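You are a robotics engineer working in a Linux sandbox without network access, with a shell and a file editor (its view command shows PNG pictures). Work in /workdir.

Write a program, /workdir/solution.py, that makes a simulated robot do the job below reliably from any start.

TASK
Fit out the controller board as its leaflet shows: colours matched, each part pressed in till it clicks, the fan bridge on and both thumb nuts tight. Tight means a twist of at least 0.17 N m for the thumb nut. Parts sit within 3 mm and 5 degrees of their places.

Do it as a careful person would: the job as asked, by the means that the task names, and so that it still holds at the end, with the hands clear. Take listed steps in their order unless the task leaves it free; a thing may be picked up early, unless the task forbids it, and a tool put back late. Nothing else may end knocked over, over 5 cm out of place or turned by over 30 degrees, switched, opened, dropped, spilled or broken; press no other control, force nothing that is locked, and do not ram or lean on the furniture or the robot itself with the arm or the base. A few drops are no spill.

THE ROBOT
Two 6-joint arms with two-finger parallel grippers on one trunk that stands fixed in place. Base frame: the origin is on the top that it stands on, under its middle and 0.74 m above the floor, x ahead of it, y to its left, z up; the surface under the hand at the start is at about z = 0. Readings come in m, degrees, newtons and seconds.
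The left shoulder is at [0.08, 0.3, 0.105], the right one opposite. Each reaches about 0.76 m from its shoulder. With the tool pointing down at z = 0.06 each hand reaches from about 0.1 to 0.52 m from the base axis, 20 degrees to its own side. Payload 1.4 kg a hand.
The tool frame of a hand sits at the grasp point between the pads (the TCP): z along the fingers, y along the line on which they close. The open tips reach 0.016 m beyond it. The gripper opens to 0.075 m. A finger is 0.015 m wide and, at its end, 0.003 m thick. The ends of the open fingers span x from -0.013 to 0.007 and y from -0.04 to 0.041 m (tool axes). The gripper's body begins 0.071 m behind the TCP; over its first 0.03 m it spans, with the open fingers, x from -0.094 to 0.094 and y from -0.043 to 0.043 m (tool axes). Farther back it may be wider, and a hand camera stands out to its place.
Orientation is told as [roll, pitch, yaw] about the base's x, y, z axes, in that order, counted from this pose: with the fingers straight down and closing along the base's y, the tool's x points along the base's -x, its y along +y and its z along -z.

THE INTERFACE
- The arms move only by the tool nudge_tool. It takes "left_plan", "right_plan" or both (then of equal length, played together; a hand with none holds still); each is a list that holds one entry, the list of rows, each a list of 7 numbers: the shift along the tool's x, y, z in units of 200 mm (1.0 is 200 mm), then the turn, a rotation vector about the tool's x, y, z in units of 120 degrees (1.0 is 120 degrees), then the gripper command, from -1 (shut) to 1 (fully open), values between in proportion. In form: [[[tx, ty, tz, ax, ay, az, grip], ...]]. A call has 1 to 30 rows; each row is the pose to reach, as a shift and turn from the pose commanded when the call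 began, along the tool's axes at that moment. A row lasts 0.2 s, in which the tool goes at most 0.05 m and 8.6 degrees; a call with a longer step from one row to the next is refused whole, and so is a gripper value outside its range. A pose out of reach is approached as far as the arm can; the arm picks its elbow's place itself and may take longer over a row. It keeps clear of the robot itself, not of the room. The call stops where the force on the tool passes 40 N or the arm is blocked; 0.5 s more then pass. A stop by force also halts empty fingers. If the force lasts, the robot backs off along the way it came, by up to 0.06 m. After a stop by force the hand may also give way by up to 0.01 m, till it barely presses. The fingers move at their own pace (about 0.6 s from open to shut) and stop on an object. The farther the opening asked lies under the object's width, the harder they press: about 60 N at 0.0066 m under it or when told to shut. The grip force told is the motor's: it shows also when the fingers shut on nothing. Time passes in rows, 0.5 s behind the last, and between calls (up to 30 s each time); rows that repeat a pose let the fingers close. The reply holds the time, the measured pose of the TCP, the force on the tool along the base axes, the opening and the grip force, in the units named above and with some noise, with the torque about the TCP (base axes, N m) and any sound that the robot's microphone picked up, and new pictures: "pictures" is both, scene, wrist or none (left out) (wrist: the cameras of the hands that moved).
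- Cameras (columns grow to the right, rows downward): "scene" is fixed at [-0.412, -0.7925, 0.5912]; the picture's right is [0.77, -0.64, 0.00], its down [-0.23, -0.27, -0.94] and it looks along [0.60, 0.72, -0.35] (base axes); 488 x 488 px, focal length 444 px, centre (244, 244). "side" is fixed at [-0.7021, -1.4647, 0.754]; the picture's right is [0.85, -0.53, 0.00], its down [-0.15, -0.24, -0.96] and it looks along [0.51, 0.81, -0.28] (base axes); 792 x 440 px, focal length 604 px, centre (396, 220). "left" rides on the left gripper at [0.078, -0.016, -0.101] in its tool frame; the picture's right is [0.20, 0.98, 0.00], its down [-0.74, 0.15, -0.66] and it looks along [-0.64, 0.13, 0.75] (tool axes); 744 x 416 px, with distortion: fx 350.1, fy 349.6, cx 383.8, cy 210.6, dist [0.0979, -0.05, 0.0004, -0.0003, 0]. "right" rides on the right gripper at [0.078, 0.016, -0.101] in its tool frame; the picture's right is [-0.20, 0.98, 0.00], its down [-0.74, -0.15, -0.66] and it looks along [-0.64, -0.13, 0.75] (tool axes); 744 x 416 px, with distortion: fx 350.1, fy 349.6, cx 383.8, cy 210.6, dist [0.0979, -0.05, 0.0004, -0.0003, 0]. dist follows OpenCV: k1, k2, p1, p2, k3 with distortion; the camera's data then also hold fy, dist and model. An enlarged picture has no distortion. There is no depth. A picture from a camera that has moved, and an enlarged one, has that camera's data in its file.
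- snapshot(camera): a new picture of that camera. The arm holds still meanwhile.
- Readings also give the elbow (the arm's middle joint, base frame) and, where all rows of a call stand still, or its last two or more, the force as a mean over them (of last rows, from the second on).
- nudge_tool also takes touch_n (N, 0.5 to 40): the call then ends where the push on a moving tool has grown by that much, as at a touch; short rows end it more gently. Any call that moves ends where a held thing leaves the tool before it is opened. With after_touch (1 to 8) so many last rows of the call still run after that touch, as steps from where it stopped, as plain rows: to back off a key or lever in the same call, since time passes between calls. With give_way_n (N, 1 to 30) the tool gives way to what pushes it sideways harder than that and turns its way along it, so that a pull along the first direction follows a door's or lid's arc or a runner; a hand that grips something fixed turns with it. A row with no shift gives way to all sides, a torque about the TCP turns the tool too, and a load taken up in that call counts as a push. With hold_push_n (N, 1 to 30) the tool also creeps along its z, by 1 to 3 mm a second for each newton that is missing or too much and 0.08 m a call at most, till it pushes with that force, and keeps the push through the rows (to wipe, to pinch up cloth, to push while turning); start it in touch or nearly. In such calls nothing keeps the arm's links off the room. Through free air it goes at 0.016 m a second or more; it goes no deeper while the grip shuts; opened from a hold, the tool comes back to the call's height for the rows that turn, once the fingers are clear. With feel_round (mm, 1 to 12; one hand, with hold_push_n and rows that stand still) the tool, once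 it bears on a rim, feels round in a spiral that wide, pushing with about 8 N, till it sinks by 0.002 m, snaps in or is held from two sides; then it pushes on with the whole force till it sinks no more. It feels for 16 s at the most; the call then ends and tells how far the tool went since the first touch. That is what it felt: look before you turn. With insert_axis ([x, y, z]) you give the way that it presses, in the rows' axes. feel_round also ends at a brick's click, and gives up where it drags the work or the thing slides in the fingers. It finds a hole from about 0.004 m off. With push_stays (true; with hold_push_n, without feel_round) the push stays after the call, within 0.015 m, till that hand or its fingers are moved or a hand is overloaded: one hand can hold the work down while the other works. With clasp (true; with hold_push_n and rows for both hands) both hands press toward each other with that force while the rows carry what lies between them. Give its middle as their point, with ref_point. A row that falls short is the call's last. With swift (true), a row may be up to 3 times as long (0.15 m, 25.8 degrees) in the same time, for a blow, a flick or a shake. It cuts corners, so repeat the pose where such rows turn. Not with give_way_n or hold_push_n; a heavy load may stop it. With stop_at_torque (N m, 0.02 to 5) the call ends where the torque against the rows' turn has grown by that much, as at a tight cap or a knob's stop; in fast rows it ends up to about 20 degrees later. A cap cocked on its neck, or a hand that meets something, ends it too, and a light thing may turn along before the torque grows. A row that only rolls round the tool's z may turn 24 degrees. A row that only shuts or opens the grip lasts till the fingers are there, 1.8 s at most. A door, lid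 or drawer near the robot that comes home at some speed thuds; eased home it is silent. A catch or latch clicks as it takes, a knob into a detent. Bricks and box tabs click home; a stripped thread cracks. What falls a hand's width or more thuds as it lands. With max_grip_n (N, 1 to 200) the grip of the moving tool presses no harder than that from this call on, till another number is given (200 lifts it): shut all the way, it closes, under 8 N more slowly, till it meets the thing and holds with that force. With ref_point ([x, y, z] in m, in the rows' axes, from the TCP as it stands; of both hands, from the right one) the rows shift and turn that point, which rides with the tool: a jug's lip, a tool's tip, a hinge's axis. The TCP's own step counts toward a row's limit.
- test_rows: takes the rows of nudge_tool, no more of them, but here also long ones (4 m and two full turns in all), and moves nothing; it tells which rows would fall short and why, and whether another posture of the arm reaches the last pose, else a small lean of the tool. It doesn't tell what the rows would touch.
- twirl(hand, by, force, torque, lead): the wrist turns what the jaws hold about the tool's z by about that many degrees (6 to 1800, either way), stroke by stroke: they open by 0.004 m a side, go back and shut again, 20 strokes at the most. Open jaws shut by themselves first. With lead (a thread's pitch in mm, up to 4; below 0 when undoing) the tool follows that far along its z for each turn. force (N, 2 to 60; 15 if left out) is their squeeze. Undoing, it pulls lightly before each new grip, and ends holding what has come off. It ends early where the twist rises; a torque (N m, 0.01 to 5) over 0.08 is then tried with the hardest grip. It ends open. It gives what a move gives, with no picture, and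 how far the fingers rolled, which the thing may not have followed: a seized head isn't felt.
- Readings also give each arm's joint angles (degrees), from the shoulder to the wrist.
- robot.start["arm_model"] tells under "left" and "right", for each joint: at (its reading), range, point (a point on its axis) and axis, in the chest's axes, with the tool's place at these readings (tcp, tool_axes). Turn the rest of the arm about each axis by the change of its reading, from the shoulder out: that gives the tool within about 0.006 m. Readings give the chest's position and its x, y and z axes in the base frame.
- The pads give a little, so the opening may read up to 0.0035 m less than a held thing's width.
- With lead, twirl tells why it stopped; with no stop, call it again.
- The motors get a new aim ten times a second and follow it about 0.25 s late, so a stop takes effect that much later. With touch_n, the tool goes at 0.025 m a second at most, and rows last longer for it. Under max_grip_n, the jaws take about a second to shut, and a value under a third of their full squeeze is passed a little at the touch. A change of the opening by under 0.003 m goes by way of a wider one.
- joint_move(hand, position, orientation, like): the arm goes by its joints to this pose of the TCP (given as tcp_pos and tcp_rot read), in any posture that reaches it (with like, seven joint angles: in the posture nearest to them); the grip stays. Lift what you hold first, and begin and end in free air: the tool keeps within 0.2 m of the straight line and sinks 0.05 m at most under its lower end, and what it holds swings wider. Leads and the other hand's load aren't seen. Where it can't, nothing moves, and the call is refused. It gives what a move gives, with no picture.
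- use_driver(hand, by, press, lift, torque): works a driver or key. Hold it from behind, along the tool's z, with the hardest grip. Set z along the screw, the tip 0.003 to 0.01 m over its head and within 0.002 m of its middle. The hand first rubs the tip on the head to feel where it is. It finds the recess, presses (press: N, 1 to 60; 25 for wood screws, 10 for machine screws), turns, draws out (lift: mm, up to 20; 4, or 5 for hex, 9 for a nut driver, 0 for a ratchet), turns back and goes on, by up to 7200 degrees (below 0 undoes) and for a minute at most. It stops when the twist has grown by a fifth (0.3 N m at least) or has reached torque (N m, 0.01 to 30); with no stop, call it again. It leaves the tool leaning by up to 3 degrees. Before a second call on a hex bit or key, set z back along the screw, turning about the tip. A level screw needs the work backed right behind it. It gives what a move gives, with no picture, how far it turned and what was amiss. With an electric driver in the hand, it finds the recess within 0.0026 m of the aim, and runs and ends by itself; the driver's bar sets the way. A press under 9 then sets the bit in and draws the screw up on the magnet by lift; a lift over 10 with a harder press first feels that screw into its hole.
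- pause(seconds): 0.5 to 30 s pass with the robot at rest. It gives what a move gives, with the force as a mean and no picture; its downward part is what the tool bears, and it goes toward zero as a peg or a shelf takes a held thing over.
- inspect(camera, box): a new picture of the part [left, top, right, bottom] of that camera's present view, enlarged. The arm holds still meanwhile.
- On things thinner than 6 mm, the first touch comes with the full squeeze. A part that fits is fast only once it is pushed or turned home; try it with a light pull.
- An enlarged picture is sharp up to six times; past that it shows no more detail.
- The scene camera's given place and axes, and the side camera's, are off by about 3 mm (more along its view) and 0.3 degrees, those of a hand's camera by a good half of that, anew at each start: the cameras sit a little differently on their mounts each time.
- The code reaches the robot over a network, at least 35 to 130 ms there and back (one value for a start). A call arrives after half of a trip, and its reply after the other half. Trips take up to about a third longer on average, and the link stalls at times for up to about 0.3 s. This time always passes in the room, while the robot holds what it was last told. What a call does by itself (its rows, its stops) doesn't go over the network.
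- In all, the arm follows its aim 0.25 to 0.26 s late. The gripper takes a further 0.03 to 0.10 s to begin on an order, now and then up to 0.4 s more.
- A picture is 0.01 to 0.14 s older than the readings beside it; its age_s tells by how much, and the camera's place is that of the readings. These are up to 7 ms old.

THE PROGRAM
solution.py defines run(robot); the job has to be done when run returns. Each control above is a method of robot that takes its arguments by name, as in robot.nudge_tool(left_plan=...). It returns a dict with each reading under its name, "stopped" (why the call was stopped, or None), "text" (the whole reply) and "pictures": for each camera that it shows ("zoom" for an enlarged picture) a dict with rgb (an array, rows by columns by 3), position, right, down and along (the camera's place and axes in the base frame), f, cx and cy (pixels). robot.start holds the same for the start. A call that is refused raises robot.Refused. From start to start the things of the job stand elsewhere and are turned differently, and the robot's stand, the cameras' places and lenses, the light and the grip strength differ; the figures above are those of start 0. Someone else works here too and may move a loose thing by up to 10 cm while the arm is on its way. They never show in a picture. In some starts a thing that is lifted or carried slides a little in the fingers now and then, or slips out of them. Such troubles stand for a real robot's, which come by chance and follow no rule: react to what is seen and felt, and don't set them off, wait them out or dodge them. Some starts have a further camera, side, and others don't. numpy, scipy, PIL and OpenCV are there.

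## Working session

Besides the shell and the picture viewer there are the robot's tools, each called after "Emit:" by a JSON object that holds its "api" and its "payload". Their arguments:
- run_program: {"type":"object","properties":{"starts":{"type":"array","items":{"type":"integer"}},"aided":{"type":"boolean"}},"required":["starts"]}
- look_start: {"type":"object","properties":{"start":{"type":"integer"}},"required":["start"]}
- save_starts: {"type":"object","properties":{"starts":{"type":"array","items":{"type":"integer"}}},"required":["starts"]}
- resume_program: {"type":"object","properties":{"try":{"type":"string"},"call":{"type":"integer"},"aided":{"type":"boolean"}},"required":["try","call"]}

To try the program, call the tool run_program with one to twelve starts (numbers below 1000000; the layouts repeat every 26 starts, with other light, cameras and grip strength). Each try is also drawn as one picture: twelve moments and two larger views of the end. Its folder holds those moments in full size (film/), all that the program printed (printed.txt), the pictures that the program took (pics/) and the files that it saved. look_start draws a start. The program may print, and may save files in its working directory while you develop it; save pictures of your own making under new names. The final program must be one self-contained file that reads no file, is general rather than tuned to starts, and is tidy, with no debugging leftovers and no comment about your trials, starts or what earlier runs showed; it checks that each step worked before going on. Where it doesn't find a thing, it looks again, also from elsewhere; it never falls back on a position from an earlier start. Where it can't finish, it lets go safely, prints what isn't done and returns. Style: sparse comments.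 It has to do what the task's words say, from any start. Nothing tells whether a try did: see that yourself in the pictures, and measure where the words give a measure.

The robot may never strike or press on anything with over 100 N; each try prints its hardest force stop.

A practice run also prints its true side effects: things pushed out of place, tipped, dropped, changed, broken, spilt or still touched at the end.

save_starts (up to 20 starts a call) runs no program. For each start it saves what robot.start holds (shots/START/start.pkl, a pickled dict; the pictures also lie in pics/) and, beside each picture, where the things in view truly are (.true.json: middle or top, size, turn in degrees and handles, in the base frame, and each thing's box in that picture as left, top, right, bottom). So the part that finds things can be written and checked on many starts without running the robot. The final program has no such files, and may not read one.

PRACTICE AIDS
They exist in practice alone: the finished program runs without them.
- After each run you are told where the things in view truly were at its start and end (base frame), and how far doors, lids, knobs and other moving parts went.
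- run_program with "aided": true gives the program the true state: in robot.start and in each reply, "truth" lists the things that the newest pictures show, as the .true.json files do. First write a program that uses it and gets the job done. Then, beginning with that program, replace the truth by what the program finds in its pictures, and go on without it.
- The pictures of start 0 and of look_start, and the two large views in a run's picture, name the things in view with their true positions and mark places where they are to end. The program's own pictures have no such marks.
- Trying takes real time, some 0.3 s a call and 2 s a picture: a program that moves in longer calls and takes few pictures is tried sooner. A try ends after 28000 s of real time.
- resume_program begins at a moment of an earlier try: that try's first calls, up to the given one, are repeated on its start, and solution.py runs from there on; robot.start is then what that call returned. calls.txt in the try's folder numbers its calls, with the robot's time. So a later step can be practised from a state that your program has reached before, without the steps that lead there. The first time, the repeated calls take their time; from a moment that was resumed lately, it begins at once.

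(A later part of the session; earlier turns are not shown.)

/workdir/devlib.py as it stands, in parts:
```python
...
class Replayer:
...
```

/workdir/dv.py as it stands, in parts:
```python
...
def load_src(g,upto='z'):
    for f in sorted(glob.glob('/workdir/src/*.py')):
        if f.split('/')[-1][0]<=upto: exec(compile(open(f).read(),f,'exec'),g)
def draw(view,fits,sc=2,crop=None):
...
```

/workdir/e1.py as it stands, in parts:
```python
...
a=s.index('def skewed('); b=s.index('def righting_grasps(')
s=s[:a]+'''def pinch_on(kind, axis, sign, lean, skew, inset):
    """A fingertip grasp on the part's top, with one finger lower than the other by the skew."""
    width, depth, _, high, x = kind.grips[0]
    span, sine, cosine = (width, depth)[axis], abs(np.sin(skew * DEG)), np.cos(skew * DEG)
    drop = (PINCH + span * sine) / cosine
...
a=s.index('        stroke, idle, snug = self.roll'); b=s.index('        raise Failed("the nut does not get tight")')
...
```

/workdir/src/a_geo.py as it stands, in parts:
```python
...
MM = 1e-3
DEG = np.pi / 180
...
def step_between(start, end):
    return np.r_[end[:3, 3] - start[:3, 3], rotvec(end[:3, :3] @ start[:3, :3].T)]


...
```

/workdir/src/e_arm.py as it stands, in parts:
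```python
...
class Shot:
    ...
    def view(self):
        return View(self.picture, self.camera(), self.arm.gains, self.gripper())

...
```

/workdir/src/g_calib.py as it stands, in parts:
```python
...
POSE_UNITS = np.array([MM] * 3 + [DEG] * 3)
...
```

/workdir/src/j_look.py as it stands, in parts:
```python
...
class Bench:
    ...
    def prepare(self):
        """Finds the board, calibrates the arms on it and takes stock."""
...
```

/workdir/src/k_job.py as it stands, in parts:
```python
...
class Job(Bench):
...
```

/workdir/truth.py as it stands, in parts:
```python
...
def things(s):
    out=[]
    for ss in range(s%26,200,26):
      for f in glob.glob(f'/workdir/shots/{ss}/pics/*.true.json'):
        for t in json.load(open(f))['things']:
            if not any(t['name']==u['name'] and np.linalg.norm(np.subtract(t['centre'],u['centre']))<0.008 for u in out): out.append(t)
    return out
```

```bash
cd /workdir; cat src/k_job.py
```

```text
# ---------------------------------------------------------------- fitting the parts

HELD = (0.0012, 0.0005, 0.0012, 0.01, 0.035, 0.015)
SLID = (0.0012, 0.0005, 0.003, 0.01, 0.12, 0.015)
SIGHT_BIAS = 0.0007
HOPS = np.array([[0, 0], [1.7, 0], [-1.7, 0], [0, 1.4], [0, -1.4]]) * MM
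TIGHT = 0.31


class Hold:
    """A part in a hand, with its pose in the tool's frame."""

    def __init__(self, arm, part, grasp, pose):
        self.arm, self.part, self.grasp, self.pose, self.width = arm, part, grasp, pose, grasp.width

    @property
    def place(self):
        return self.arm.pose @ self.pose

    def kept(self):
        return self.arm.gap > self.width - 0.005

    def joints_for(self, place):
        return self.arm.joints_for(place @ inv(self.pose))


class Job(Bench):
    def __init__(self, robot):
        super().__init__(robot)
        self.hold = None

    def choose(self, part, seat):
        """The cheapest next move for the part that keeps the robot clear of itself."""
        ground = self.ground(part)
        for _ in range(3):
            for move in ground.plan(self.arms, part.kind, part.pose, self.board @ seat.pose, part.banned):
                arm, tools = move.arm, shifted(np.array([move.source, move.target]) @ move.grasp.tool, -0.003 * X)
                self.call_up(arm)
                arm.opening = move.grasp.opening
                ends = zip(arm.joints_for(shifted(tools, Z * HOVER)), arm.joints_for(tools))
                if all(body_clearance(arm, joints[None], arm.opening) > ROOMY
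                       or arm.allows(ground.route(arm, arm.joints, above, arm.opening) + [joints]) for above, joints in ends):
                    return move
                part.banned.add((arm, move.grasp.key))
                dev("  refused", arm.side, move.grasp.key, round(move.cost, 1))  #dev
        raise Failed("there is no way to grasp it")

    def approach(self, part, seat):
        """Hovers over the part until its place and the plan for it hold; gives the move."""
        present = part.merit > 0.6 and upright(part.pose) or self.examine(self.overlook(part.middle, (0.08, 0.13, 0.18)), part)
        for _ in range(4):
            if not present:
                self.search(part)
                raise Failed("it is not where it was")
            move = self.choose(part, seat)
            dev("plan", part.kind.name, move.arm.side, move.grasp.key, "final", move.final, "cost", round(move.cost, 1))  #dev
            arm, part.pose = move.arm, move.source
            with self.trying(part, move):
                self.travel(arm, self.above(part, move))
            present = self.examine(arm, part, follow=not upright(part.pose))
            change = step_between(move.source, part.pose)
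            near = np.linalg.norm(change[:3]) < 0.006 and np.linalg.norm(change[3:]) < 12 * DEG
            if present and near and self.ground(part).costs(arm, part.pose @ move.grasp.tool, arm.opening) < move.cost + 3:
                return move
        raise Failed("its place stays unclear")

    @staticmethod
    def above(part, move):
        tool = part.pose @ move.grasp.tool
        return move.arm.joints_for(shifted(tool, Z * headroom(part.kind, part.pose, tool)), 10 * DEG)

    @contextlib.contextmanager
    def trying(self, part, move):
        """Rules a grasp out if it goes wrong."""
        try:
            yield
        except (Failed, Halted):
            part.banned.add((move.arm, move.grasp.key))
            raise

    def pick(self, part, move):
        arm, grasp = move.arm, move.grasp
        tool, above = part.pose @ grasp.tool, self.above(part, move)
        with self.trying(part, move):
            miss = arm.home_in([above] + arm.line(arm.pose_at(above), shifted(tool, Z * 0.003)), arm.joints_for(tool))
            if np.linalg.norm((miss + 0.7 * MM * Z) * [0.85, 0.85, 1]) > 0.0037:
                raise Failed("the fingers met something")
            arm.grip(0)
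            dev("picked", miss / MM, "gap", arm.gap, "w", grasp.width)  #dev
            if not grasp.width - 0.004 < arm.gap < grasp.opening - SLACK + 0.002:
                raise Failed("the grasp missed")
        shift = (arm.pose[:3, 3] - tool[:3, 3]) @ tool[:3, :3] * [1, 0, 1]
        if grasp.key.skew and arm.gap + MM < (grasp.width + grasp.opening - SLACK) / 2:
            grasp = pinch_on(part.kind, *grasp.key._replace(skew=0)[1:])
        self.hold = Hold(arm, part, grasp, shifted(inv(grasp.tool), -shift))
        arm.play(arm.line(tool, shifted(tool, Z * HOVER)))

    def release(self):
        """Lets go where the hand is and draws it up."""
        arm, hold, self.hold = self.working, self.hold, None
        lift = headroom(hold.part.kind, hold.place, arm.pose) if hold else 1.5 * HOVER
        if arm.opening == 0:
            arm.play([arm.joints], pace=0.05)
            arm.grip(min(arm.gap + 0.008, WIDE_OPEN))
        with contextlib.suppress(Halted):
            arm.play(arm.line(arm.pose, shifted(arm.pose, Z * lift)))

    def carry(self, place):
        hold = self.hold
        self.travel(hold.arm, hold.joints_for(place), hold)
        if not hold.kept():
            raise Failed("it slipped out")

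    def sight(self):
        """Corrects the held part's pose by a picture; gives the board's pose as that picture shows it."""
        hold = self.hold
        arm, kind = hold.arm, hold.part.kind
        middle = apply(hold.place, kind.shape.centre * [1, 1, 0.5])
        shot = arm.snapshot() if kind is BRIDGE else arm.zoom(middle, kind.shape.radius + 0.016)
        view, tool, gripper = shot.view(), shot.tool(), shot.gripper(hold.width)

        others, guess, pivot = gripper + self.bodies(hold.part), tool @ hold.pose, apply(tool, [0, 0, 0.01])
        axes = lever(guess[:3, 3] - pivot) @ np.kron(np.eye(2), tool[:3, :3])
        fit = Fit([view], kind.shape, guess, HELD, others, SPANS, axes)
        if fit.quality < 0.55:
            slides = [stepped(guess, axes @ [0, 0, slide * MM, 0, turn * DEG, 0]) for turn in (-14, 0, 14) for slide in (0, 4, 8)]
            rival = max((Fit([view], kind.shape, guess, SLID, others, SPANS, axes, start) for start in slides),
                        key=lambda fit: fit.quality)
            dev("  rival", round(fit.quality, 2), round(rival.quality, 2))  #dev
            fit = rival if rival.quality > 1.5 * fit.quality + 0.05 else fit
        host = Fit([view], self.assembly, self.board, (0.003, 0.003, 0.0015, 0.004, 0.004, 0.01),
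                   gripper + [(kind.shape, fit.pose)], SPANS)
        dev_sight(self, shot, view, tool, hold.pose, fit, host)  #dev
        hold.pose = inv(tool) @ fit.pose
        return shifted(host.pose, SIGHT_BIAS * unit(middle - view.pose[:3, 3])) if host.count > 40 else self.board

    def set_down(self, place):
        hold = self.hold
        plain = upright(hold.part.pose) and not hold.grasp.key.skew
        self.carry(shifted(place, Z * 0.008))
        if not hold.grasp.key.skew:
            self.sight()
        joints = hold.joints_for(place)
        hold.arm.play(hold.arm.settling(joints, 0.5) + [hold.arm.pushing(joints, -2 * Z)] * 2)
        hold.part.pose, hold.part.banned = place @ inv(hold.grasp.landing) @ hold.grasp.rest, set()
        hold.part.merit *= plain
        self.release()

    def put_back(self):
        """Sets the held part down on the nearest clear spot."""
        hold = self.hold
        ground, kind = self.ground(hold.part), hold.part.kind
        spots, detours = ground.clearings(kind, hold.place, hold.place, 24)
        places = spots @ hold.grasp.landing
        costs = ground.landing_costs(hold.arm, kind, places, inv(hold.pose), hold.grasp.opening) + detours
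        self.set_down(places.reshape(-1, 4, 4)[costs.argmin()] if np.isfinite(costs).any() else hold.part.pose)

    def enter(self, place, depth, attempt):
        """Lowers the held part into its place with a small circling."""
        hold = self.hold
        swing = (2.0 if attempt else 1.5) * MM
        twist = 0.7 * MM * min(attempt, 2) / max(hold.part.kind.shape.radius, 0.04)
        heights = np.r_[np.linspace(depth + 1.5 * MM, depth - 2.5 * MM, 12), np.linspace(depth - 3.5 * MM, -2 * MM, 4)]
        shares = np.r_[np.ones(12), np.linspace(1, 0, 4)]
        steps = [np.array([share * swing * np.cos(2.4 * k), share * swing * np.sin(2.4 * k), height, 0, 0, share * twist * np.sin(k)])
                 for k, (height, share) in enumerate(zip(heights, shares))]
        hold.arm.play(hold.arm.settling(hold.joints_for(shifted(place, Z * (depth + 2.5 * MM))))[:-1]
                      + [hold.joints_for(stepped(place, step)) for step in steps])
        dev("entered", step_between(place, hold.place) / POSE_UNITS, hold.arm.reply[hold.arm.side + "_ft_force"], "snap" in hold.arm.reply["text"])  #dev

    def press(self, place, depth, clicks):
        """Pushes the held part down, harder and harder while it is in its socket; tells whether it clicked."""
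        arm = self.hold.arm
        joints = arm.joints
        with contextlib.suppress(Halted):
            for force in (9, 19, 25, 32):
                if arm.clicks > clicks:
                    break
                arm.play([arm.pushing(joints, -Z * force)] * 2)
                dev("  press", force, step_between(place, self.hold.place)[:3] / MM, arm.reply[arm.side + "_ft_force"], [l for l in arm.reply["text"].split("\n") if "heard" in l])  #dev
                off = (self.hold.place - place)[:3, 3]
                if force < 15 and np.linalg.norm(off[:2]) > 5 * MM or force > 15 and off[2] > depth - 1.5 * MM:
                    break
        return arm.clicks > clicks

    def lies_home(self, seat, turn):
        """Tells by a picture whether the held part is down all over."""
        arm = self.hold.arm
        arm.play([arm.pushing(arm.joints, -2 * Z)] * 2)
        place, corners = self.sight() @ seat.pose @ turn, seat.kind.shape.corners
        dev("  home", step_between(place, self.hold.place) / POSE_UNITS)  #dev
        return np.abs(apply(self.hold.place, corners) - apply(place, corners)).max() < 0.0038

    def roll(self, tool, middle):
        """Joint angles along the free clockwise roll of the tool round the upright line through the middle."""
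        hold = self.hold
        turns = np.array([frame(rot(Z * turn * DEG)) for turn in range(240, -241, -5)])
        tools = shifted(turns @ shifted(tool, -middle), middle)
        free = np.flatnonzero(self.ground(hold.part).costs(hold.arm, tools, hold.width + SLACK, 0.002) < 6)
        if not len(free):
            raise Failed("there is no room to turn it")
        runs = np.split(free, np.flatnonzero(np.diff(free) > 1) + 1)
        return list(hold.arm.joints_for(tools[min(runs, key=lambda run: np.abs(run - 48).min())]))

    def catch_thread(self):
        """Gives the held nut its first turn under a light push; tells by a light pull whether it holds."""
        arm = self.hold.arm
        arm.play([arm.pushing(arm.joints, -4 * Z)] * 2)
        stroke = [arm.joints] + [joints for joints in self.roll(arm.pose, self.hold.place[:3, 3]) if joints[5] > arm.joints[5]]
        arm.play([arm.pushing(joints, -3 * Z) for joints in stroke[:25]])
        low, joints = arm.pose[2, 3], arm.joints
        arm.play([arm.pushing(joints, 5.5 * Z)] * 3)
        dev("  pull", len(stroke), (arm.pose[2, 3] - low) / MM)  #dev
        caught = arm.pose[2, 3] - low < 0.0033
        if caught:
            arm.play([joints])
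        return caught

    def tighten(self):
        """Runs the nut down stroke by stroke, then twists it until the wrist feels it tight."""
        arm, width = self.hold.arm, self.hold.width
        middle = np.r_[self.hold.place[:2, 3], self.board[2, 3] + (STANDOFF + 2.4 + 6.5 + 16) * MM]
        tool = frame(rot(Z * (yaw_of(arm.pose) + np.pi)) @ DOWN, middle) @ frame(place=0.002 * X)
        stroke, idle, snug, firm = self.roll(tool, middle), [0.08], 0, 0
        for _ in range(830 // max(len(stroke) - 1, 6)):
            arm.play([arm.joints])
            arm.grip(width + 0.008)
            arm.home_in([joints for joints in stroke[:0:-3] if joints[5] < arm.joints[5]], stroke[0])
            arm.grip(0)
            if not self.hold.kept():
                raise Failed("the nut is gone")
            ahead = stroke[1:]
            while ahead:
                rows, ahead = (ahead[:1] * 3, ahead[1:]) if snug else (ahead[:24], ahead[24:])
                try:
                    arm.play(rows, **({} if snug else {"stop_at_torque": 0.22}))
                except Halted:
                    snug = 8
                    dev("  stop", arm.reply["stopped"][:60], (arm.pose[:3, 3] - middle) / MM)  #dev
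                    break
                dev("  twist", len(rows), arm.twist, np.median(idle), (arm.pose[:3, 3] - middle) / MM)  #dev
                twist = arm.twist - np.median(idle)
                firm = firm + 1 if twist > 0.7 * TIGHT else 0
                if twist > TIGHT or firm > 2:
                    return
                if twist > 0.1:
                    snug = 3
                else:
                    snug = max(snug - 1, 0)
                    idle.append(arm.twist)
        raise Failed("the nut does not get tight")

    def insert(self, seat, target):
        hold, turn = self.hold, inv(self.board @ seat.pose) @ target
        for attempt, hop in enumerate(HOPS):
            self.carry(shifted(target, Z * (seat.depth + (0.018 if seat.kind in HEAT_SINKS else 0.005))))
            across = unit(hold.arm.pose[:3, 1] * [1, 1, 0])
            place = shifted(self.sight() @ seat.pose @ turn, hop @ [cross(across, Z), across])
            clicks = hold.arm.clicks
            self.enter(place, seat.depth, attempt)
            if seat.kind is NUT:
                done = self.catch_thread()
            elif seat.kind is BRIDGE:
                done = self.lies_home(seat, turn)
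            else:
                done = self.press(place, seat.depth, clicks)
            if not hold.kept():
                raise Failed("it slipped out")
            if done:
                break
            hold.arm.play(hold.arm.line(hold.arm.pose, shifted(hold.arm.pose, Z * (seat.depth + 0.004))))
        else:
            raise Failed("it does not go in")
        try:
            if seat.kind is NUT:
                self.tighten()
        finally:
            self.mark_fitted(hold.part, seat, turn)
            self.release()

    def press_again(self, seat):
        """Presses on a fitted part, gripping its sides if another covers it; tells whether it clicked."""
        covered = any(other.needs is seat for other in self.filled)
        grasps, place = upright_grasps(seat.kind) if covered else pokes(seat.kind), self.board @ seat.pose
        tools, openings = place @ np.array([grasp.tool for grasp in grasps]), np.array([grasp.opening for grasp in grasps])
        ground = self.ground()
        cost, arm, tool, opening = min((
            (cost + grasp.cost + 0.1 * np.abs(arm.joints_for(tool) - arm.joints).max() + (arm is not self.working), arm, tool, grasp.opening)
            for arm in self.arms for grasp, tool, cost in zip(grasps, tools, ground.costs(arm, shifted(tools, 0.002 * Z), openings))
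        ), key=lambda option: option[0])
        if cost > 10:
            raise Failed("there is no room to press it")
        self.call_up(arm)
        arm.opening, raised = opening, shifted(tool, Z * 1.4 * HOVER)
        self.travel(arm, arm.joints_for(raised, 10 * DEG), settle=False)
        clicks = arm.clicks
        try:
            arm.home_in(arm.line(raised, shifted(tool, Z * 0.003)), arm.joints_for(tool))
            if covered:
                arm.grip(0)
            joints = arm.joints
            for force in (8,) if seat.kind in HEAT_SINKS else (8, 15, 23):
                if arm.clicks == clicks:
                    arm.play([arm.pushing(joints, -Z * force)] * 2)
            dev("AGAIN", seat.kind.name, arm.side, round(cost, 1), arm.clicks > clicks)  #dev
        finally:
            self.release()
        return arm.clicks > clicks

    def secure(self):
        """Presses home again what may have come loose wherever a catch was heard to let go."""
        def distance(seat):
            return np.linalg.norm((apply(self.board, seat.pose[:3, 3]) - pop.spot)[:2])

        for _ in range(6):
            pops = [arm.pops.pop() for arm in self.arms for _ in arm.pops[:]]
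            for pop in {tuple((pop.spot[:2] / 0.03).round()): pop for pop in pops}.values():
                explained = pop.with_click
                for seat in sorted(set(self.filled) & set(PART_SEATS), key=lambda seat: (distance(seat) > 0.016, PART_SEATS.index(seat))):
                    if distance(seat) < (0.016 if explained else 0.055):
                        with contextlib.suppress(Failed, Halted):
                            explained |= self.press_again(seat)

    def recover(self):
        """Leaves the hand empty and clear, and finds a part that fell."""
        hold = self.hold
        for _ in range(2):
            if self.hold and self.hold.kept():
                with contextlib.suppress(Failed, Halted):
                    self.put_back()
        lost = self.hold and self.hold.part
        if lost:
            lost.pose, lost.merit = hold.place, 0
        if self.working and (lost or self.working.pose[2, 3] < 0.07):
            with contextlib.suppress(Halted):
                self.release()
        if lost:
            self.search(lost)

    def fill(self, seat):
        """Gets a part into the seat; gives None, or why that did not work."""
        if seat.needs not in (None, *self.filled):
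            return f"the {seat.needs.kind.name} is missing"
        sweeps, trouble = 0, "it was not found"
        for _ in range(10):
            loose = [part for part in self.parts if part.kind is seat.kind]
            try:
                if loose:
                    part = min(loose, key=lambda part: (len(part.banned), part.middle @ self.board[:3, 0]))
                    move = self.approach(part, seat)
                    self.pick(part, move)
                    if move.final:
                        return self.insert(seat, move.target)
                    self.set_down(move.target)
                elif sweeps < 2:
                    sweeps += 1
                    self.take_stock(self.sweep())
            except (Failed, Halted) as error:
                dev("TROUBLE", seat.kind.name, repr(error))  #dev
                trouble = str(error)
                self.recover()
                if seat in self.filled:
                    break
        return trouble


def run(robot):
    job = Job(robot)
    try:
        job.prepare()
    except (Failed, Halted) as error:
        print(f"Nothing is fitted: {error}.")
        return
    troubles = {}
    for seat in 2 * PART_SEATS + 2 * TOP_SEATS:
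        if seat not in job.filled:
            dev_checkpoint(job, SEATS.index(seat))  #dev
            troubles[seat] = job.fill(seat)
            job.secure()
    for seat, trouble in troubles.items():
        if trouble:
            print(f"Not done: {seat.kind.name} ({trouble}).")
    with contextlib.suppress(Halted):
        job.park()
```

```bash
cd /workdir; cat truth.py; ls shots; ls runs | tail -60
```

```text
import json,glob,numpy as np
def things(s):
    out=[]
    for ss in range(s%26,200,26):
      for f in glob.glob(f'/workdir/shots/{ss}/pics/*.true.json'):
        for t in json.load(open(f))['things']:
            if not any(t['name']==u['name'] and np.linalg.norm(np.subtract(t['centre'],u['centre']))<0.008 for u in out): out.append(t)
    return out
0
1
10
11
12
13
14
15
16
17
18
19
2
20
21
22
23
24
25
26
27
3
4
5
6
7
8
9
013_start8
014_start0
015_start2
016_start2
017_start2
018_start2
019_start2
020_start2
021_start28
022_start26
022_start27
022_start40
022_start45
023_start14
024_start14
025_start14
026_start52
026_start58
026_start61
026_start66
027_start33
027_start34
027_start41
027_start52
027_start66
027_start71
028_start29
028_start30
028_start31
028_start59
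028_start60
028_start78
029_start36
029_start37
029_start38
029_start39
029_start42
029_start67
030_start43
030_start44
030_start46
030_start47
030_start48
030_start49
031_start47
031_start48
031_start50
031_start51
031_start53
031_start54
032_start54
033_start54
034_start54
035_start42
035_start48
035_start51
035_start53
035_start54
035_start67
036_start54
```

```bash
cd /workdir; cat devlib.py; cat dv.py; cat lg.py; cat off.py; cat t12.py
```

```text
"""dev helpers: record / replay of robot replies"""
import pickle,glob,os,cv2,numpy as np,time
class Recorder:
    def __init__(s,robot,n0=0):
        s._r=robot; s.start=robot.start; s.Refused=robot.Refused; s.f=open('replies.pkl','wb'); s.n=n0; s.t=0; s.real=0; s._dump('start',{},robot.start)
    def _dump(s,name,kw,o):
        o={k:v for k,v in dict(o).items()}
        o['pictures']={c:{k:v for k,v in p.items() if k!='rgb'} for c,p in (o.get('pictures') or {}).items()}
        pickle.dump((s.n,name,kw,o),s.f); s.f.flush()
    def __getattr__(s,name):
        def call(**kw):
            t=time.time(); s.n+=1; o=getattr(s._r,name)(**kw); s.real+=time.time()-t; s.t=o.get('t',s.t); s._dump(name,kw,o); return o
        return call
def records(run):
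    d=sorted(glob.glob(f'/workdir/runs/{run}*'))[0]; f=open(d+'/replies.pkl','rb'); out=[]
    while True:
        try: out.append(pickle.load(f))
        except EOFError: return d,out
class EndOfLog(BaseException): pass
class Replayer:
    class Refused(Exception): pass
    def __init__(s,run):
        s.d,s.L=records(run); s.i=0; s.n=0; s.t=0; s.real=0; s.files={}
        for c in('left','right','zoom'):
            F=sorted(glob.glob(f'{s.d}/pics/*_{c}.png'),key=lambda f:int(f.split('/')[-1].split('_')[0]))
            s.files.update(zip([(r[0],c) for r in s.L if c in r[3]['pictures']],F))
        s.start=s._load(s.L[0])
    def _load(s,rec):
        n,name,kw,o=rec; o=dict(o); o['pictures']={c:dict(p) for c,p in o['pictures'].items()}
        for c,p in o['pictures'].items():
            if c in('scene','side'): continue
            im=cv2.imread(s.files[n,c]); p['rgb']=im[...,::-1].copy()
        s.n=n; s.t=o.get('t',s.t); return o
    def __getattr__(s,name):
        def call(**kw):
            s.i+=1
            if s.i>=len(s.L) or s.L[s.i][1]!=name: raise EndOfLog(f'{s.i} {name}')
            return s._load(s.L[s.i])
        return call
import json,cv2,numpy as np,glob,pickle,time
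np.set_printoptions(precision=2,suppress=True,linewidth=170)
def loadpic(f):
    d=json.load(open(f[:-4]+'.json')); d['rgb']=cv2.imread(f)[...,::-1].copy(); return d
def load_src(g,upto='z'):
    for f in sorted(glob.glob('/workdir/src/*.py')):
        if f.split('/')[-1][0]<=upto: exec(compile(open(f).read(),f,'exec'),g)
def draw(view,fits,sc=2,crop=None):
    im=np.clip(view.image,0,255).astype(np.uint8)[...,::-1]
    im=cv2.resize(im,None,fx=sc,fy=sc,interpolation=cv2.INTER_CUBIC); allp=[]
    for F in fits:
        for o,(px,w) in zip(getattr(F,'outlines',[]),getattr(F,'found',[])):
            if o.view is not view: continue
            P=view.project(o.points@F.pose[:3,:3].T+F.pose[:3,3]); e=np.abs(((px-P)*o.normals).sum(1)); allp.append(P)
            for p,ww,ee in zip(P,w,e):
                c=(255,255,0) if ww>0.15 and ee<1.3 else (255,0,255) if ww>0.15 else (0,0,0)
                cv2.circle(im,tuple(int(a) for a in (p+0.5)*sc*8-4),8,c,-1,cv2.LINE_AA,3)
    if crop and allp:
        P=np.vstack(allp); c=((P.min(0)+P.max(0))/2*sc).astype(int); r=int((P.max(0)-P.min(0)).max()*sc*0.62)+8
        im=np.pad(im,((r,r),(r,r),(0,0)))[c[1]:c[1]+2*r,c[0]:c[0]+2*r]; im=cv2.resize(im,(crop,crop),interpolation=cv2.INTER_AREA)
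    return im
"""short digest of run logs: python lg.py RUN [all]"""
import sys,glob,re
for d in sorted(glob.glob(f'/workdir/runs/{sys.argv[1]}*')):
    print('==',d[14:]); L=open(d+'/log.txt').read().split('\n')
    for l in L:
        t=l.split('] ',1)[-1]; N=lambda s:[float(x) for x in re.findall(r'-?\d+\.?\d*',s)]
        keep=t.startswith(('TROUBLE','NOT','stock','END','found','  refused','calib','NOTE','AGAIN','  POP'))
        if t.startswith('plan'): keep='False' in t or N(t)[-1]>3
        if t.startswith('examine'):
            v=N(t); keep='None' in t or v[1]<.7 or max(map(abs,v[3:6]))>8 or max(map(abs,v[6:9]))>12
        if t.startswith('sight'):
            v=N(t); keep=v[1]<.42 or max(map(abs,v[5:8]))>2.2 or abs(v[9])>4 or max(map(abs,v[11:14]))>3
        if t.startswith('  press 32') or t.startswith('  press 25') and 'snap' not in t: keep=True
        if t.startswith('  pull'): keep=N(t)[1]>2.6
        if keep: print(l[:150 if not t.startswith('calib') else 85])
"""offline loading of recorded surveys"""
from dv import *
from devlib import *
def survey(g,run):
    R=Replayer(run); arms={h:g['Arm'](R,h) for h in('left','right')}; shots=[]
    for rec in R.L:
        if rec[1] in('snapshot','inspect'):
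            o=R._load(rec); a=arms[rec[2]['camera']]
            shots.append(g['Shot'](a,list(o['pictures'].values())[0]))
        elif 'left_tcp_rot' in rec[3]:
            for a in arms.values(): a.read(rec[3])
    return list(arms.values()),shots
STARTS=(0,1,2,5,8,11,14,15,19,23)
def runname(s): return f'013_start{s}'
def calibrated(g,s):
    arms,shots=survey(g,runname(s)); B,A=pickle.load(open('/workdir/v/cal13.pkl','rb'))[s]
    for a,x in zip(arms,A): a.gains,a.mount_error,a.stand,a.offsets,a.hand=x
    return arms,shots,B
from off import *
import sys
load_src(globals(),'j'); dev=print
INV=pickle.load(open('v/inv13.pkl','rb')); K={k.name:k for k in KINDS}; ims=[]
for s in map(int,sys.argv[1:]):
    arms,shots,B=calibrated(globals(),s); U,clutter=INV[s]; U=[[K[n],P] for n,P in U]; done=[]; t0=time.time()
    for S in PART_SEATS+TOP_SEATS:
        k=S.kind; c=[u for u in U if u[0] is k and not any(u is d for d in done)]
        if not c: continue
        u=min(c,key=lambda u:u[1][:3,3]@B[:3,0]); G=Ground(clutter,[(BOARD.shape,B)]+[(ARM_FOOT,a.foot) for a in arms]+[(v[0].shape,v[1]) for v in U if v is not u])
        for i in range(4):
            t=time.time(); M=G.plan(arms,k,u[1],B@S.pose,set())
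            if not M: print(s,k.name,'NONE'); break
            m=M[0]; T=m.source@m.grasp.tool; c=body_clearance(m.arm,m.arm.joints_for(T[None]),m.grasp.opening)[0]
            if m.cost>3 or i: print(s,'  '*i,k.name,u[1][:2,3].round(2).tolist(),round(u[1][2,2],2),'cost',round(m.cost,1),m.final,m.arm.side,m.grasp.key,'clear',round(c*1e3),round(time.time()-t),'s')
            if m.final: break
            r=max(k.rests,key=lambda r:max(((r@tn)[2,:3]@m.target[2,:3]) for tn in k.turns)); tn=max(k.turns,key=lambda tn:(r@tn)[2,:3]@m.target[2,:3])
            R=Rotation.align_vectors(Z,m.target[:3,:3]@(r@tn)[2,:3])[0].as_matrix()@m.target[:3,:3]
            u[1]=shifted(lying(k,R),apply(m.target,k.shape.centre)*[1,1,0])
        done.append(u); u[1]=B@S.pose
```

```bash
cd /workdir; python - <<'E'
import json,glob,numpy as np
from truth import things
for s in range(26):
    T=things(s)
    b=[t for t in T if 'board' in t['name']]
    P=np.array([t['centre'] for t in T])
    names=[t['name'] for t in T]
    print(s,len(T),[np.round(t['centre'],2).tolist() for t in b],'x',P[:,0].min().round(2),P[:,0].max().round(2),'y',P[:,1].min().round(2),P[:,1].max().round(2))
print(sorted(set(t['name'] for s in range(26) for t in things(s))))
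E
grep -h calib runs/0[23]*/log.txt | cut -c1-60,150-400 | awk '{print}' | sed 's/array//g' | cut -c1-50 | head -0; for d in runs/02[6-9]* runs/03*; do [ -f $d/log.txt ] && echo $d $(grep calib $d/log.txt | sed -E 's/.*calib (\[[0-9, ]*\]) rms (\[[^]]*\]).*(\[[-0-9., ]*\] [-0-9.]*)$/\1 \2 \3/'); done
```

```text
0 17 [] x 0.11 0.5 y -0.3 0.2
1 17 [] x 0.15 0.61 y -0.39 0.2
2 16 [] x 0.11 0.47 y -0.38 0.18
3 16 [] x 0.15 0.5 y -0.41 0.19
4 16 [] x 0.13 0.55 y -0.37 0.21
5 16 [] x 0.15 0.56 y -0.16 0.4
6 16 [] x 0.12 0.5 y -0.32 0.19
7 16 [] x 0.14 0.52 y -0.16 0.37
8 16 [] x 0.14 0.5 y -0.02 0.57
9 16 [] x 0.1 0.51 y -0.41 0.12
10 16 [] x 0.17 0.51 y -0.41 0.18
11 16 [] x 0.11 0.49 y -0.13 0.4
12 16 [] x 0.12 0.51 y -0.42 0.2
13 16 [] x 0.17 0.48 y -0.12 0.5
14 16 [] x 0.12 0.5 y -0.01 0.59
15 16 [] x 0.1 0.5 y -0.08 0.37
16 16 [] x 0.07 0.5 y -0.0 0.63
17 16 [] x 0.08 0.57 y -0.4 0.22
18 16 [] x 0.12 0.59 y -0.24 0.34
19 16 [] x 0.12 0.49 y -0.41 0.21
20 16 [] x 0.09 0.51 y -0.42 0.2
21 16 [] x 0.09 0.55 y -0.04 0.49
22 16 [] x 0.14 0.55 y -0.01 0.58
23 16 [] x 0.11 0.52 y -0.27 0.31
24 16 [] x 0.08 0.56 y -0.39 0.16
25 16 [] x 0.02 0.46 y -0.34 0.21
['blue driver module', 'blue fuse', 'blue heat sink', 'fan bridge', 'processor module', 'purple driver module', 'purple heat sink', 'red driver module', 'red fuse', 'red heat sink', 'relay', 'terminal block', 'yellow driver module', 'yellow fuse', 'yellow heat sink']
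runs/026_start52 [8, 10] [0.67, 0.7, 0.81, 0.22, 0.14, 0.18] [0.3229, -0.11] -91.9
runs/026_start58 [8, 10] [0.81, 0.75, 1.06, 0.23, 0.25, 0.17] [0.3186, -0.098] -89.8
runs/026_start61 [7, 10] [0.7, 0.75, 1.13, 0.25, 0.2, 0.16] [0.3254, -0.0921] -88.4
runs/026_start66 [9, 6] [0.74, 0.82, 0.98, 0.31, 0.21, 0.16] [0.3118, 0.3052] -88.8
runs/027_start33 [10, 9] [0.58, 0.7, 1.16, 0.24, 0.28, 0.17] [0.3148, 0.1015] -89.2
runs/027_start34 [9, 6] [0.71, 0.64, 0.8, 0.22, 0.22, 0.13] [0.3061, 0.3093] -87.5
runs/027_start41 [10, 10] [0.5, 0.61, 0.99, 0.2, 0.23, 0.15] [0.3221, 0.0959] -90.9
runs/027_start52 [8, 10] [0.66, 0.67, 0.77, 0.21, 0.14, 0.18] [0.3228, -0.1101] -91.9
runs/027_start66 [9, 6] [0.72, 0.85, 0.97, 0.3, 0.22, 0.17] [0.3117, 0.3052] -88.8
runs/027_start71 [9, 10] [0.71, 0.49, 1.25, 0.19, 0.39, 0.22] [0.3208, -0.096] -88.9
runs/028_start29 [7, 10] [0.96, 0.94, 0.88, 0.24, 0.27, 0.24] [0.312, -0.106] -90.7
runs/028_start30 [9, 10] [0.64, 0.58, 0.93, 0.23, 0.19, 0.13] [0.312, -0.1025] -90.4
runs/028_start31 [10, 10] [0.93, 0.78, 0.94, 0.23, 0.24, 0.16] [0.3189, 0.0983] -90.5
runs/028_start59 [10, 10] [0.69, 0.87, 0.97, 0.26, 0.15, 0.14] [0.314, 0.1021] -89.2
runs/028_start60 [9, 6] [0.71, 0.56, 0.76, 0.21, 0.21, 0.16] [0.3063, 0.3088] -87.4
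runs/028_start78 [9, 10] [0.87, 1.26, 1.35, 0.19, 0.17, 0.19] [0.3221, -0.1097] -92.0
runs/029_start36 [9, 10] [0.8, 0.73, 1.19, 0.22, 0.26, 0.15] [0.3232, -0.1009] -90.2
runs/029_start37 [10, 10] [0.78, 0.76, 1.2, 0.27, 0.12, 0.16] [0.3321, 0.097] -90.6
runs/029_start38 [9, 11] [0.94, 0.92, 1.97, 0.74, 0.4, 0.31] [0.3242, -0.0909] -88.3
runs/029_start39 [10, 7] [0.44, 1.05, 0.64, 0.21, 0.15, 0.17] [0.3282, 0.1866] -91.9
runs/029_start42 [10, 6] [0.6, 0.73, 0.91, 0.24, 0.29, 0.19] [0.3248, 0.3018] -89.4
runs/029_start67 [10, 10] [0.69, 0.71, 1.2, 0.23, 0.17, 0.15] [0.322, 0.0954] -90.8
runs/031_start47 [10, 7] [0.85, 1.18, 0.75, 0.22, 0.24, 0.23] [0.3186, 0.1958] -91.1
runs/031_start48 [9, 0] [0.31, 0.53, 0.5, 0.15, 0.1, 0.12] [0.3206, 0.2945] -90.5
runs/031_start50 [7, 11] [0.71, 0.91, 1.01, 0.19, 0.19, 0.2] [0.3277, -0.0904] -88.5
runs/031_start51 [9, 10] [1.58, 1.15, 1.31, 0.32, 0.28, 0.18] [0.2562, -0.0588] -93.0
runs/031_start53 [9, 10] [1.37, 1.59, 2.41, 0.55, 0.69, 0.36] [0.3099, -0.0969] -89.6
runs/031_start54 [9, 10] [0.98, 0.8, 1.86, 0.75, 0.37, 0.34] [0.3103, -0.1051] -90.5
runs/032_start54
runs/033_start54
runs/034_start54
runs/035_start42 [9, 6] [0.59, 0.7, 0.95, 0.24, 0.31, 0.17] [0.3252, 0.3014] -89.4
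runs/035_start48 [9, 0] [0.32, 0.4, 0.51, 0.16, 0.12, 0.1] [0.3204, 0.2946] -90.5
runs/035_start51 [9, 10] [1.56, 1.23, 1.31, 0.34, 0.3, 0.18] [0.2561, -0.0585] -93.0
runs/035_start53 [9, 10] [1.25, 1.57, 2.39, 0.56, 0.66, 0.32] [0.3099, -0.0969] -89.6
runs/035_start54 [9, 10] [1.03, 0.93, 1.96, 0.73, 0.37, 0.34] [0.3104, -0.1053] -90.5
runs/035_start67 [10, 10] [0.72, 0.66, 1.16, 0.22, 0.18, 0.15] [0.3219, 0.0955] -90.8
runs/036_start54
```

```bash
cd /workdir; cat > c1.py <<'E'
from off import *
import sys
load_src(globals(),'k')
def dev(*a): pass
def dev_calibration(j): pass
R=Replayer(sys.argv[1]); job=Job(R)
_fb=fit_board; LOGF=[]
def fit_board(shot,guess,play,others=()):
    f=_fb(shot,guess,play,others); LOGF.append((shot,f,play))
    print(shot.arm.side,(shot.joints/DEG).round().astype(int).tolist(),play,'q',round(f.quality,2),f.count,step_between(guess,f.pose)/POSE_UNITS); return f
try: job.prepare()
except EndOfLog as e: print('end',e)
ims=[]
for shot,f,play in LOGF:
    if shot.arm.side=='right' and play==0.04:
        v=f.outlines[0].view if hasattr(f,'outlines') else shot.view()
        ims.append(draw(v,[f],1))
while len(ims)%2: ims.append(ims[0]*0)
cv2.imwrite('v/a.png',np.vstack([np.hstack(ims[i:i+2]) for i in range(0,len(ims),2)]))
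print([(a.offsets/DEG).round(1) for a in job.arms],[a.gains for a in job.arms],[a.mount_error/MM for a in job.arms])
E
python c1.py 035_start48
```

```text
left [-50, 0, 90, 85, 51, 100] 0.01 q 0.83 2108 [-0.79 -2.99  9.21  1.25 -1.04  1.85]
left [60, 0, 91, 85, 129, -100] 0.01 q 0.75 1793 [-1.13 -6.48 -9.6   2.56  1.21  2.16]
right [15, 0, 90, 85, 130, -99] 0.01 q 0.13 196 [ 7.64  0.56 -3.79  0.57 -0.29 -0.5 ]
right [-60, 1, 90, 85, 51, 100] 0.01 q 0.07 65 [ 5.27  3.27  1.06 -0.07 -0.03 -3.27]
left [-15, 0, 90, 85, 50, 100] 0.01 q 0.05 74 [-6.28 -2.52  0.05 -0.79 -0.42 -0.41]
left [0, 0, 90, 85, 129, -100] 0.01 q 0.07 100 [-4.05 -1.85  3.18 -0.11 -0.35 -0.59]
left [-50, 0, 90, 85, 51, 100] 0.04 q 0.83 2107 [-0.    0.    9.21  1.27 -1.02 -0.01]
left [-80, 0, 89, 85, 50, 100] 0.04 q 0.84 1602 [ 2.81 -7.33 10.3   0.36 -1.41  0.11]
left [30, -1, 91, 85, 130, -100] 0.04 q 0.82 1035 [-10.57   9.63  -3.97   2.2    0.05   0.2 ]
left [60, 0, 91, 85, 129, -100] 0.04 q 0.75 1796 [-20.34   8.51  -9.59   2.54   1.25   0.3 ]
right [80, 0, 90, 85, 130, -99] 0.04 q 0.13 320 [-3.58 38.38  3.81 -0.99 -2.56 -1.45]
left [33, -24, 127, 70, 107, -107] 0.04 q 0.85 1125 [-0.12 -0.89 -1.53 -0.18  0.23 -0.01]
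left [-41, -41, 123, 76, 54, -54] 0.04 q 0.87 1353 [ 1.5  -1.06 -0.96  0.28  0.23  0.15]
left [-2, -21, 103, 77, 87, 0] 0.04 q 0.81 1128 [ 1.34 -0.87 -1.51 -0.05 -0.06  0.14]
left [37, -43, 123, 75, 120, 52] 0.04 q 0.88 1385 [ 0.88 -1.41 -1.93 -0.34  0.32  0.  ]
left [-35, -22, 126, 71, 69, 106] 0.04 q 0.91 1348 [-0.94  0.48 -1.21  0.01  0.22 -0.14]
right [41, 28, 58, 63, 49, -46] 0.04 q 0.14 225 [-13.33  39.49  -0.14   1.1    2.06  -0.71]
right [53, 6, 90, 38, 69, -18] 0.04 q 0.14 261 [ 0.37 41.4   3.16 -2.99  0.5   1.89]
right [60, 35, 54, 52, 77, -15] 0.04 q 0.13 224 [-8.47 33.88  5.   -0.22  1.09 -0.85]
right [70, 18, 90, 23, 97, 7] 0.04 q 0.1 354 [15.09 41.97 -0.52 -0.56  0.69 -0.84]
right [88, 18, 75, 50, 124, 36] 0.04 q 0.15 382 [24.24 45.38 -0.97 -0.22 -1.34 -8.04]
left [-50, 0, 90, 85, 51, 100] 0 q 0.83 2111 [ 0.18 -0.14  1.02 -0.11 -0.09 -0.13]
left [-80, 0, 89, 85, 50, 100] 0 q 0.84 1584 [-0.52 -0.51 -0.25 -0.16  0.   -0.03]
left [30, -1, 91, 85, 130, -100] 0 q 0.82 981 [-0.25  0.23  0.56 -0.09 -0.02  0.03]
left [60, 0, 91, 85, 129, -100] 0 q 0.75 1801 [-0.17  0.91  0.4   0.33 -0.08  0.15]
right [80, 0, 90, 85, 130, -99] 0.015 q 0.12 316 [ 6.73 14.2   3.46 -0.56 -0.87 -2.4 ]
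left [33, -24, 127, 70, 107, -107] 0 q 0.85 1124 [ 0.05 -0.13 -0.18 -0.    0.05 -0.01]
left [-41, -41, 123, 76, 54, -54] 0 q 0.87 1354 [ 0.33 -0.   -0.02  0.2   0.13  0.14]
left [-2, -21, 103, 77, 87, 0] 0 q 0.8 1119 [ 0.59  0.18 -0.49  0.   -0.24  0.12]
left [37, -43, 123, 75, 120, 52] 0 q 0.87 1387 [ 0.21 -0.4  -0.76 -0.13  0.15 -0.01]
left [-35, -22, 126, 71, 69, 106] 0 q 0.91 1329 [-0.24  0.03 -0.1  -0.07  0.1  -0.14]
right [41, 28, 58, 63, 49, -46] 0.015 q 0.13 200 [-10.52  15.89   3.41  -1.95   0.6    2.68]
right [53, 6, 90, 38, 69, -18] 0.015 q 0.06 112 [-0.22  2.07 -0.51  0.03 -0.18  0.52]
right [60, 35, 54, 52, 77, -15] 0.015 q 0.14 199 [-8.79  5.85  7.22 -0.49  0.9  -0.48]
right [70, 18, 90, 23, 97, 7] 0.015 q 0.09 274 [ 9.13 -4.16  0.39 -1.    1.02 -2.95]
right [88, 18, 75, 50, 124, 36] 0.015 q 0.12 290 [15.15 16.71  0.05  1.73 -1.34 -8.28]
[array([-0.1, -0. , -0.6,  1.2,  1.9, -1.3]), array([0., 0., 0., 0., 0., 0.])] [array([1.13, 1.08, 1.03]), array([1.15, 1.14, 1.15])] [array([-3.61,  0.03, -2.06]), array([-0.5 ,  3.05, -2.8 ])]
```

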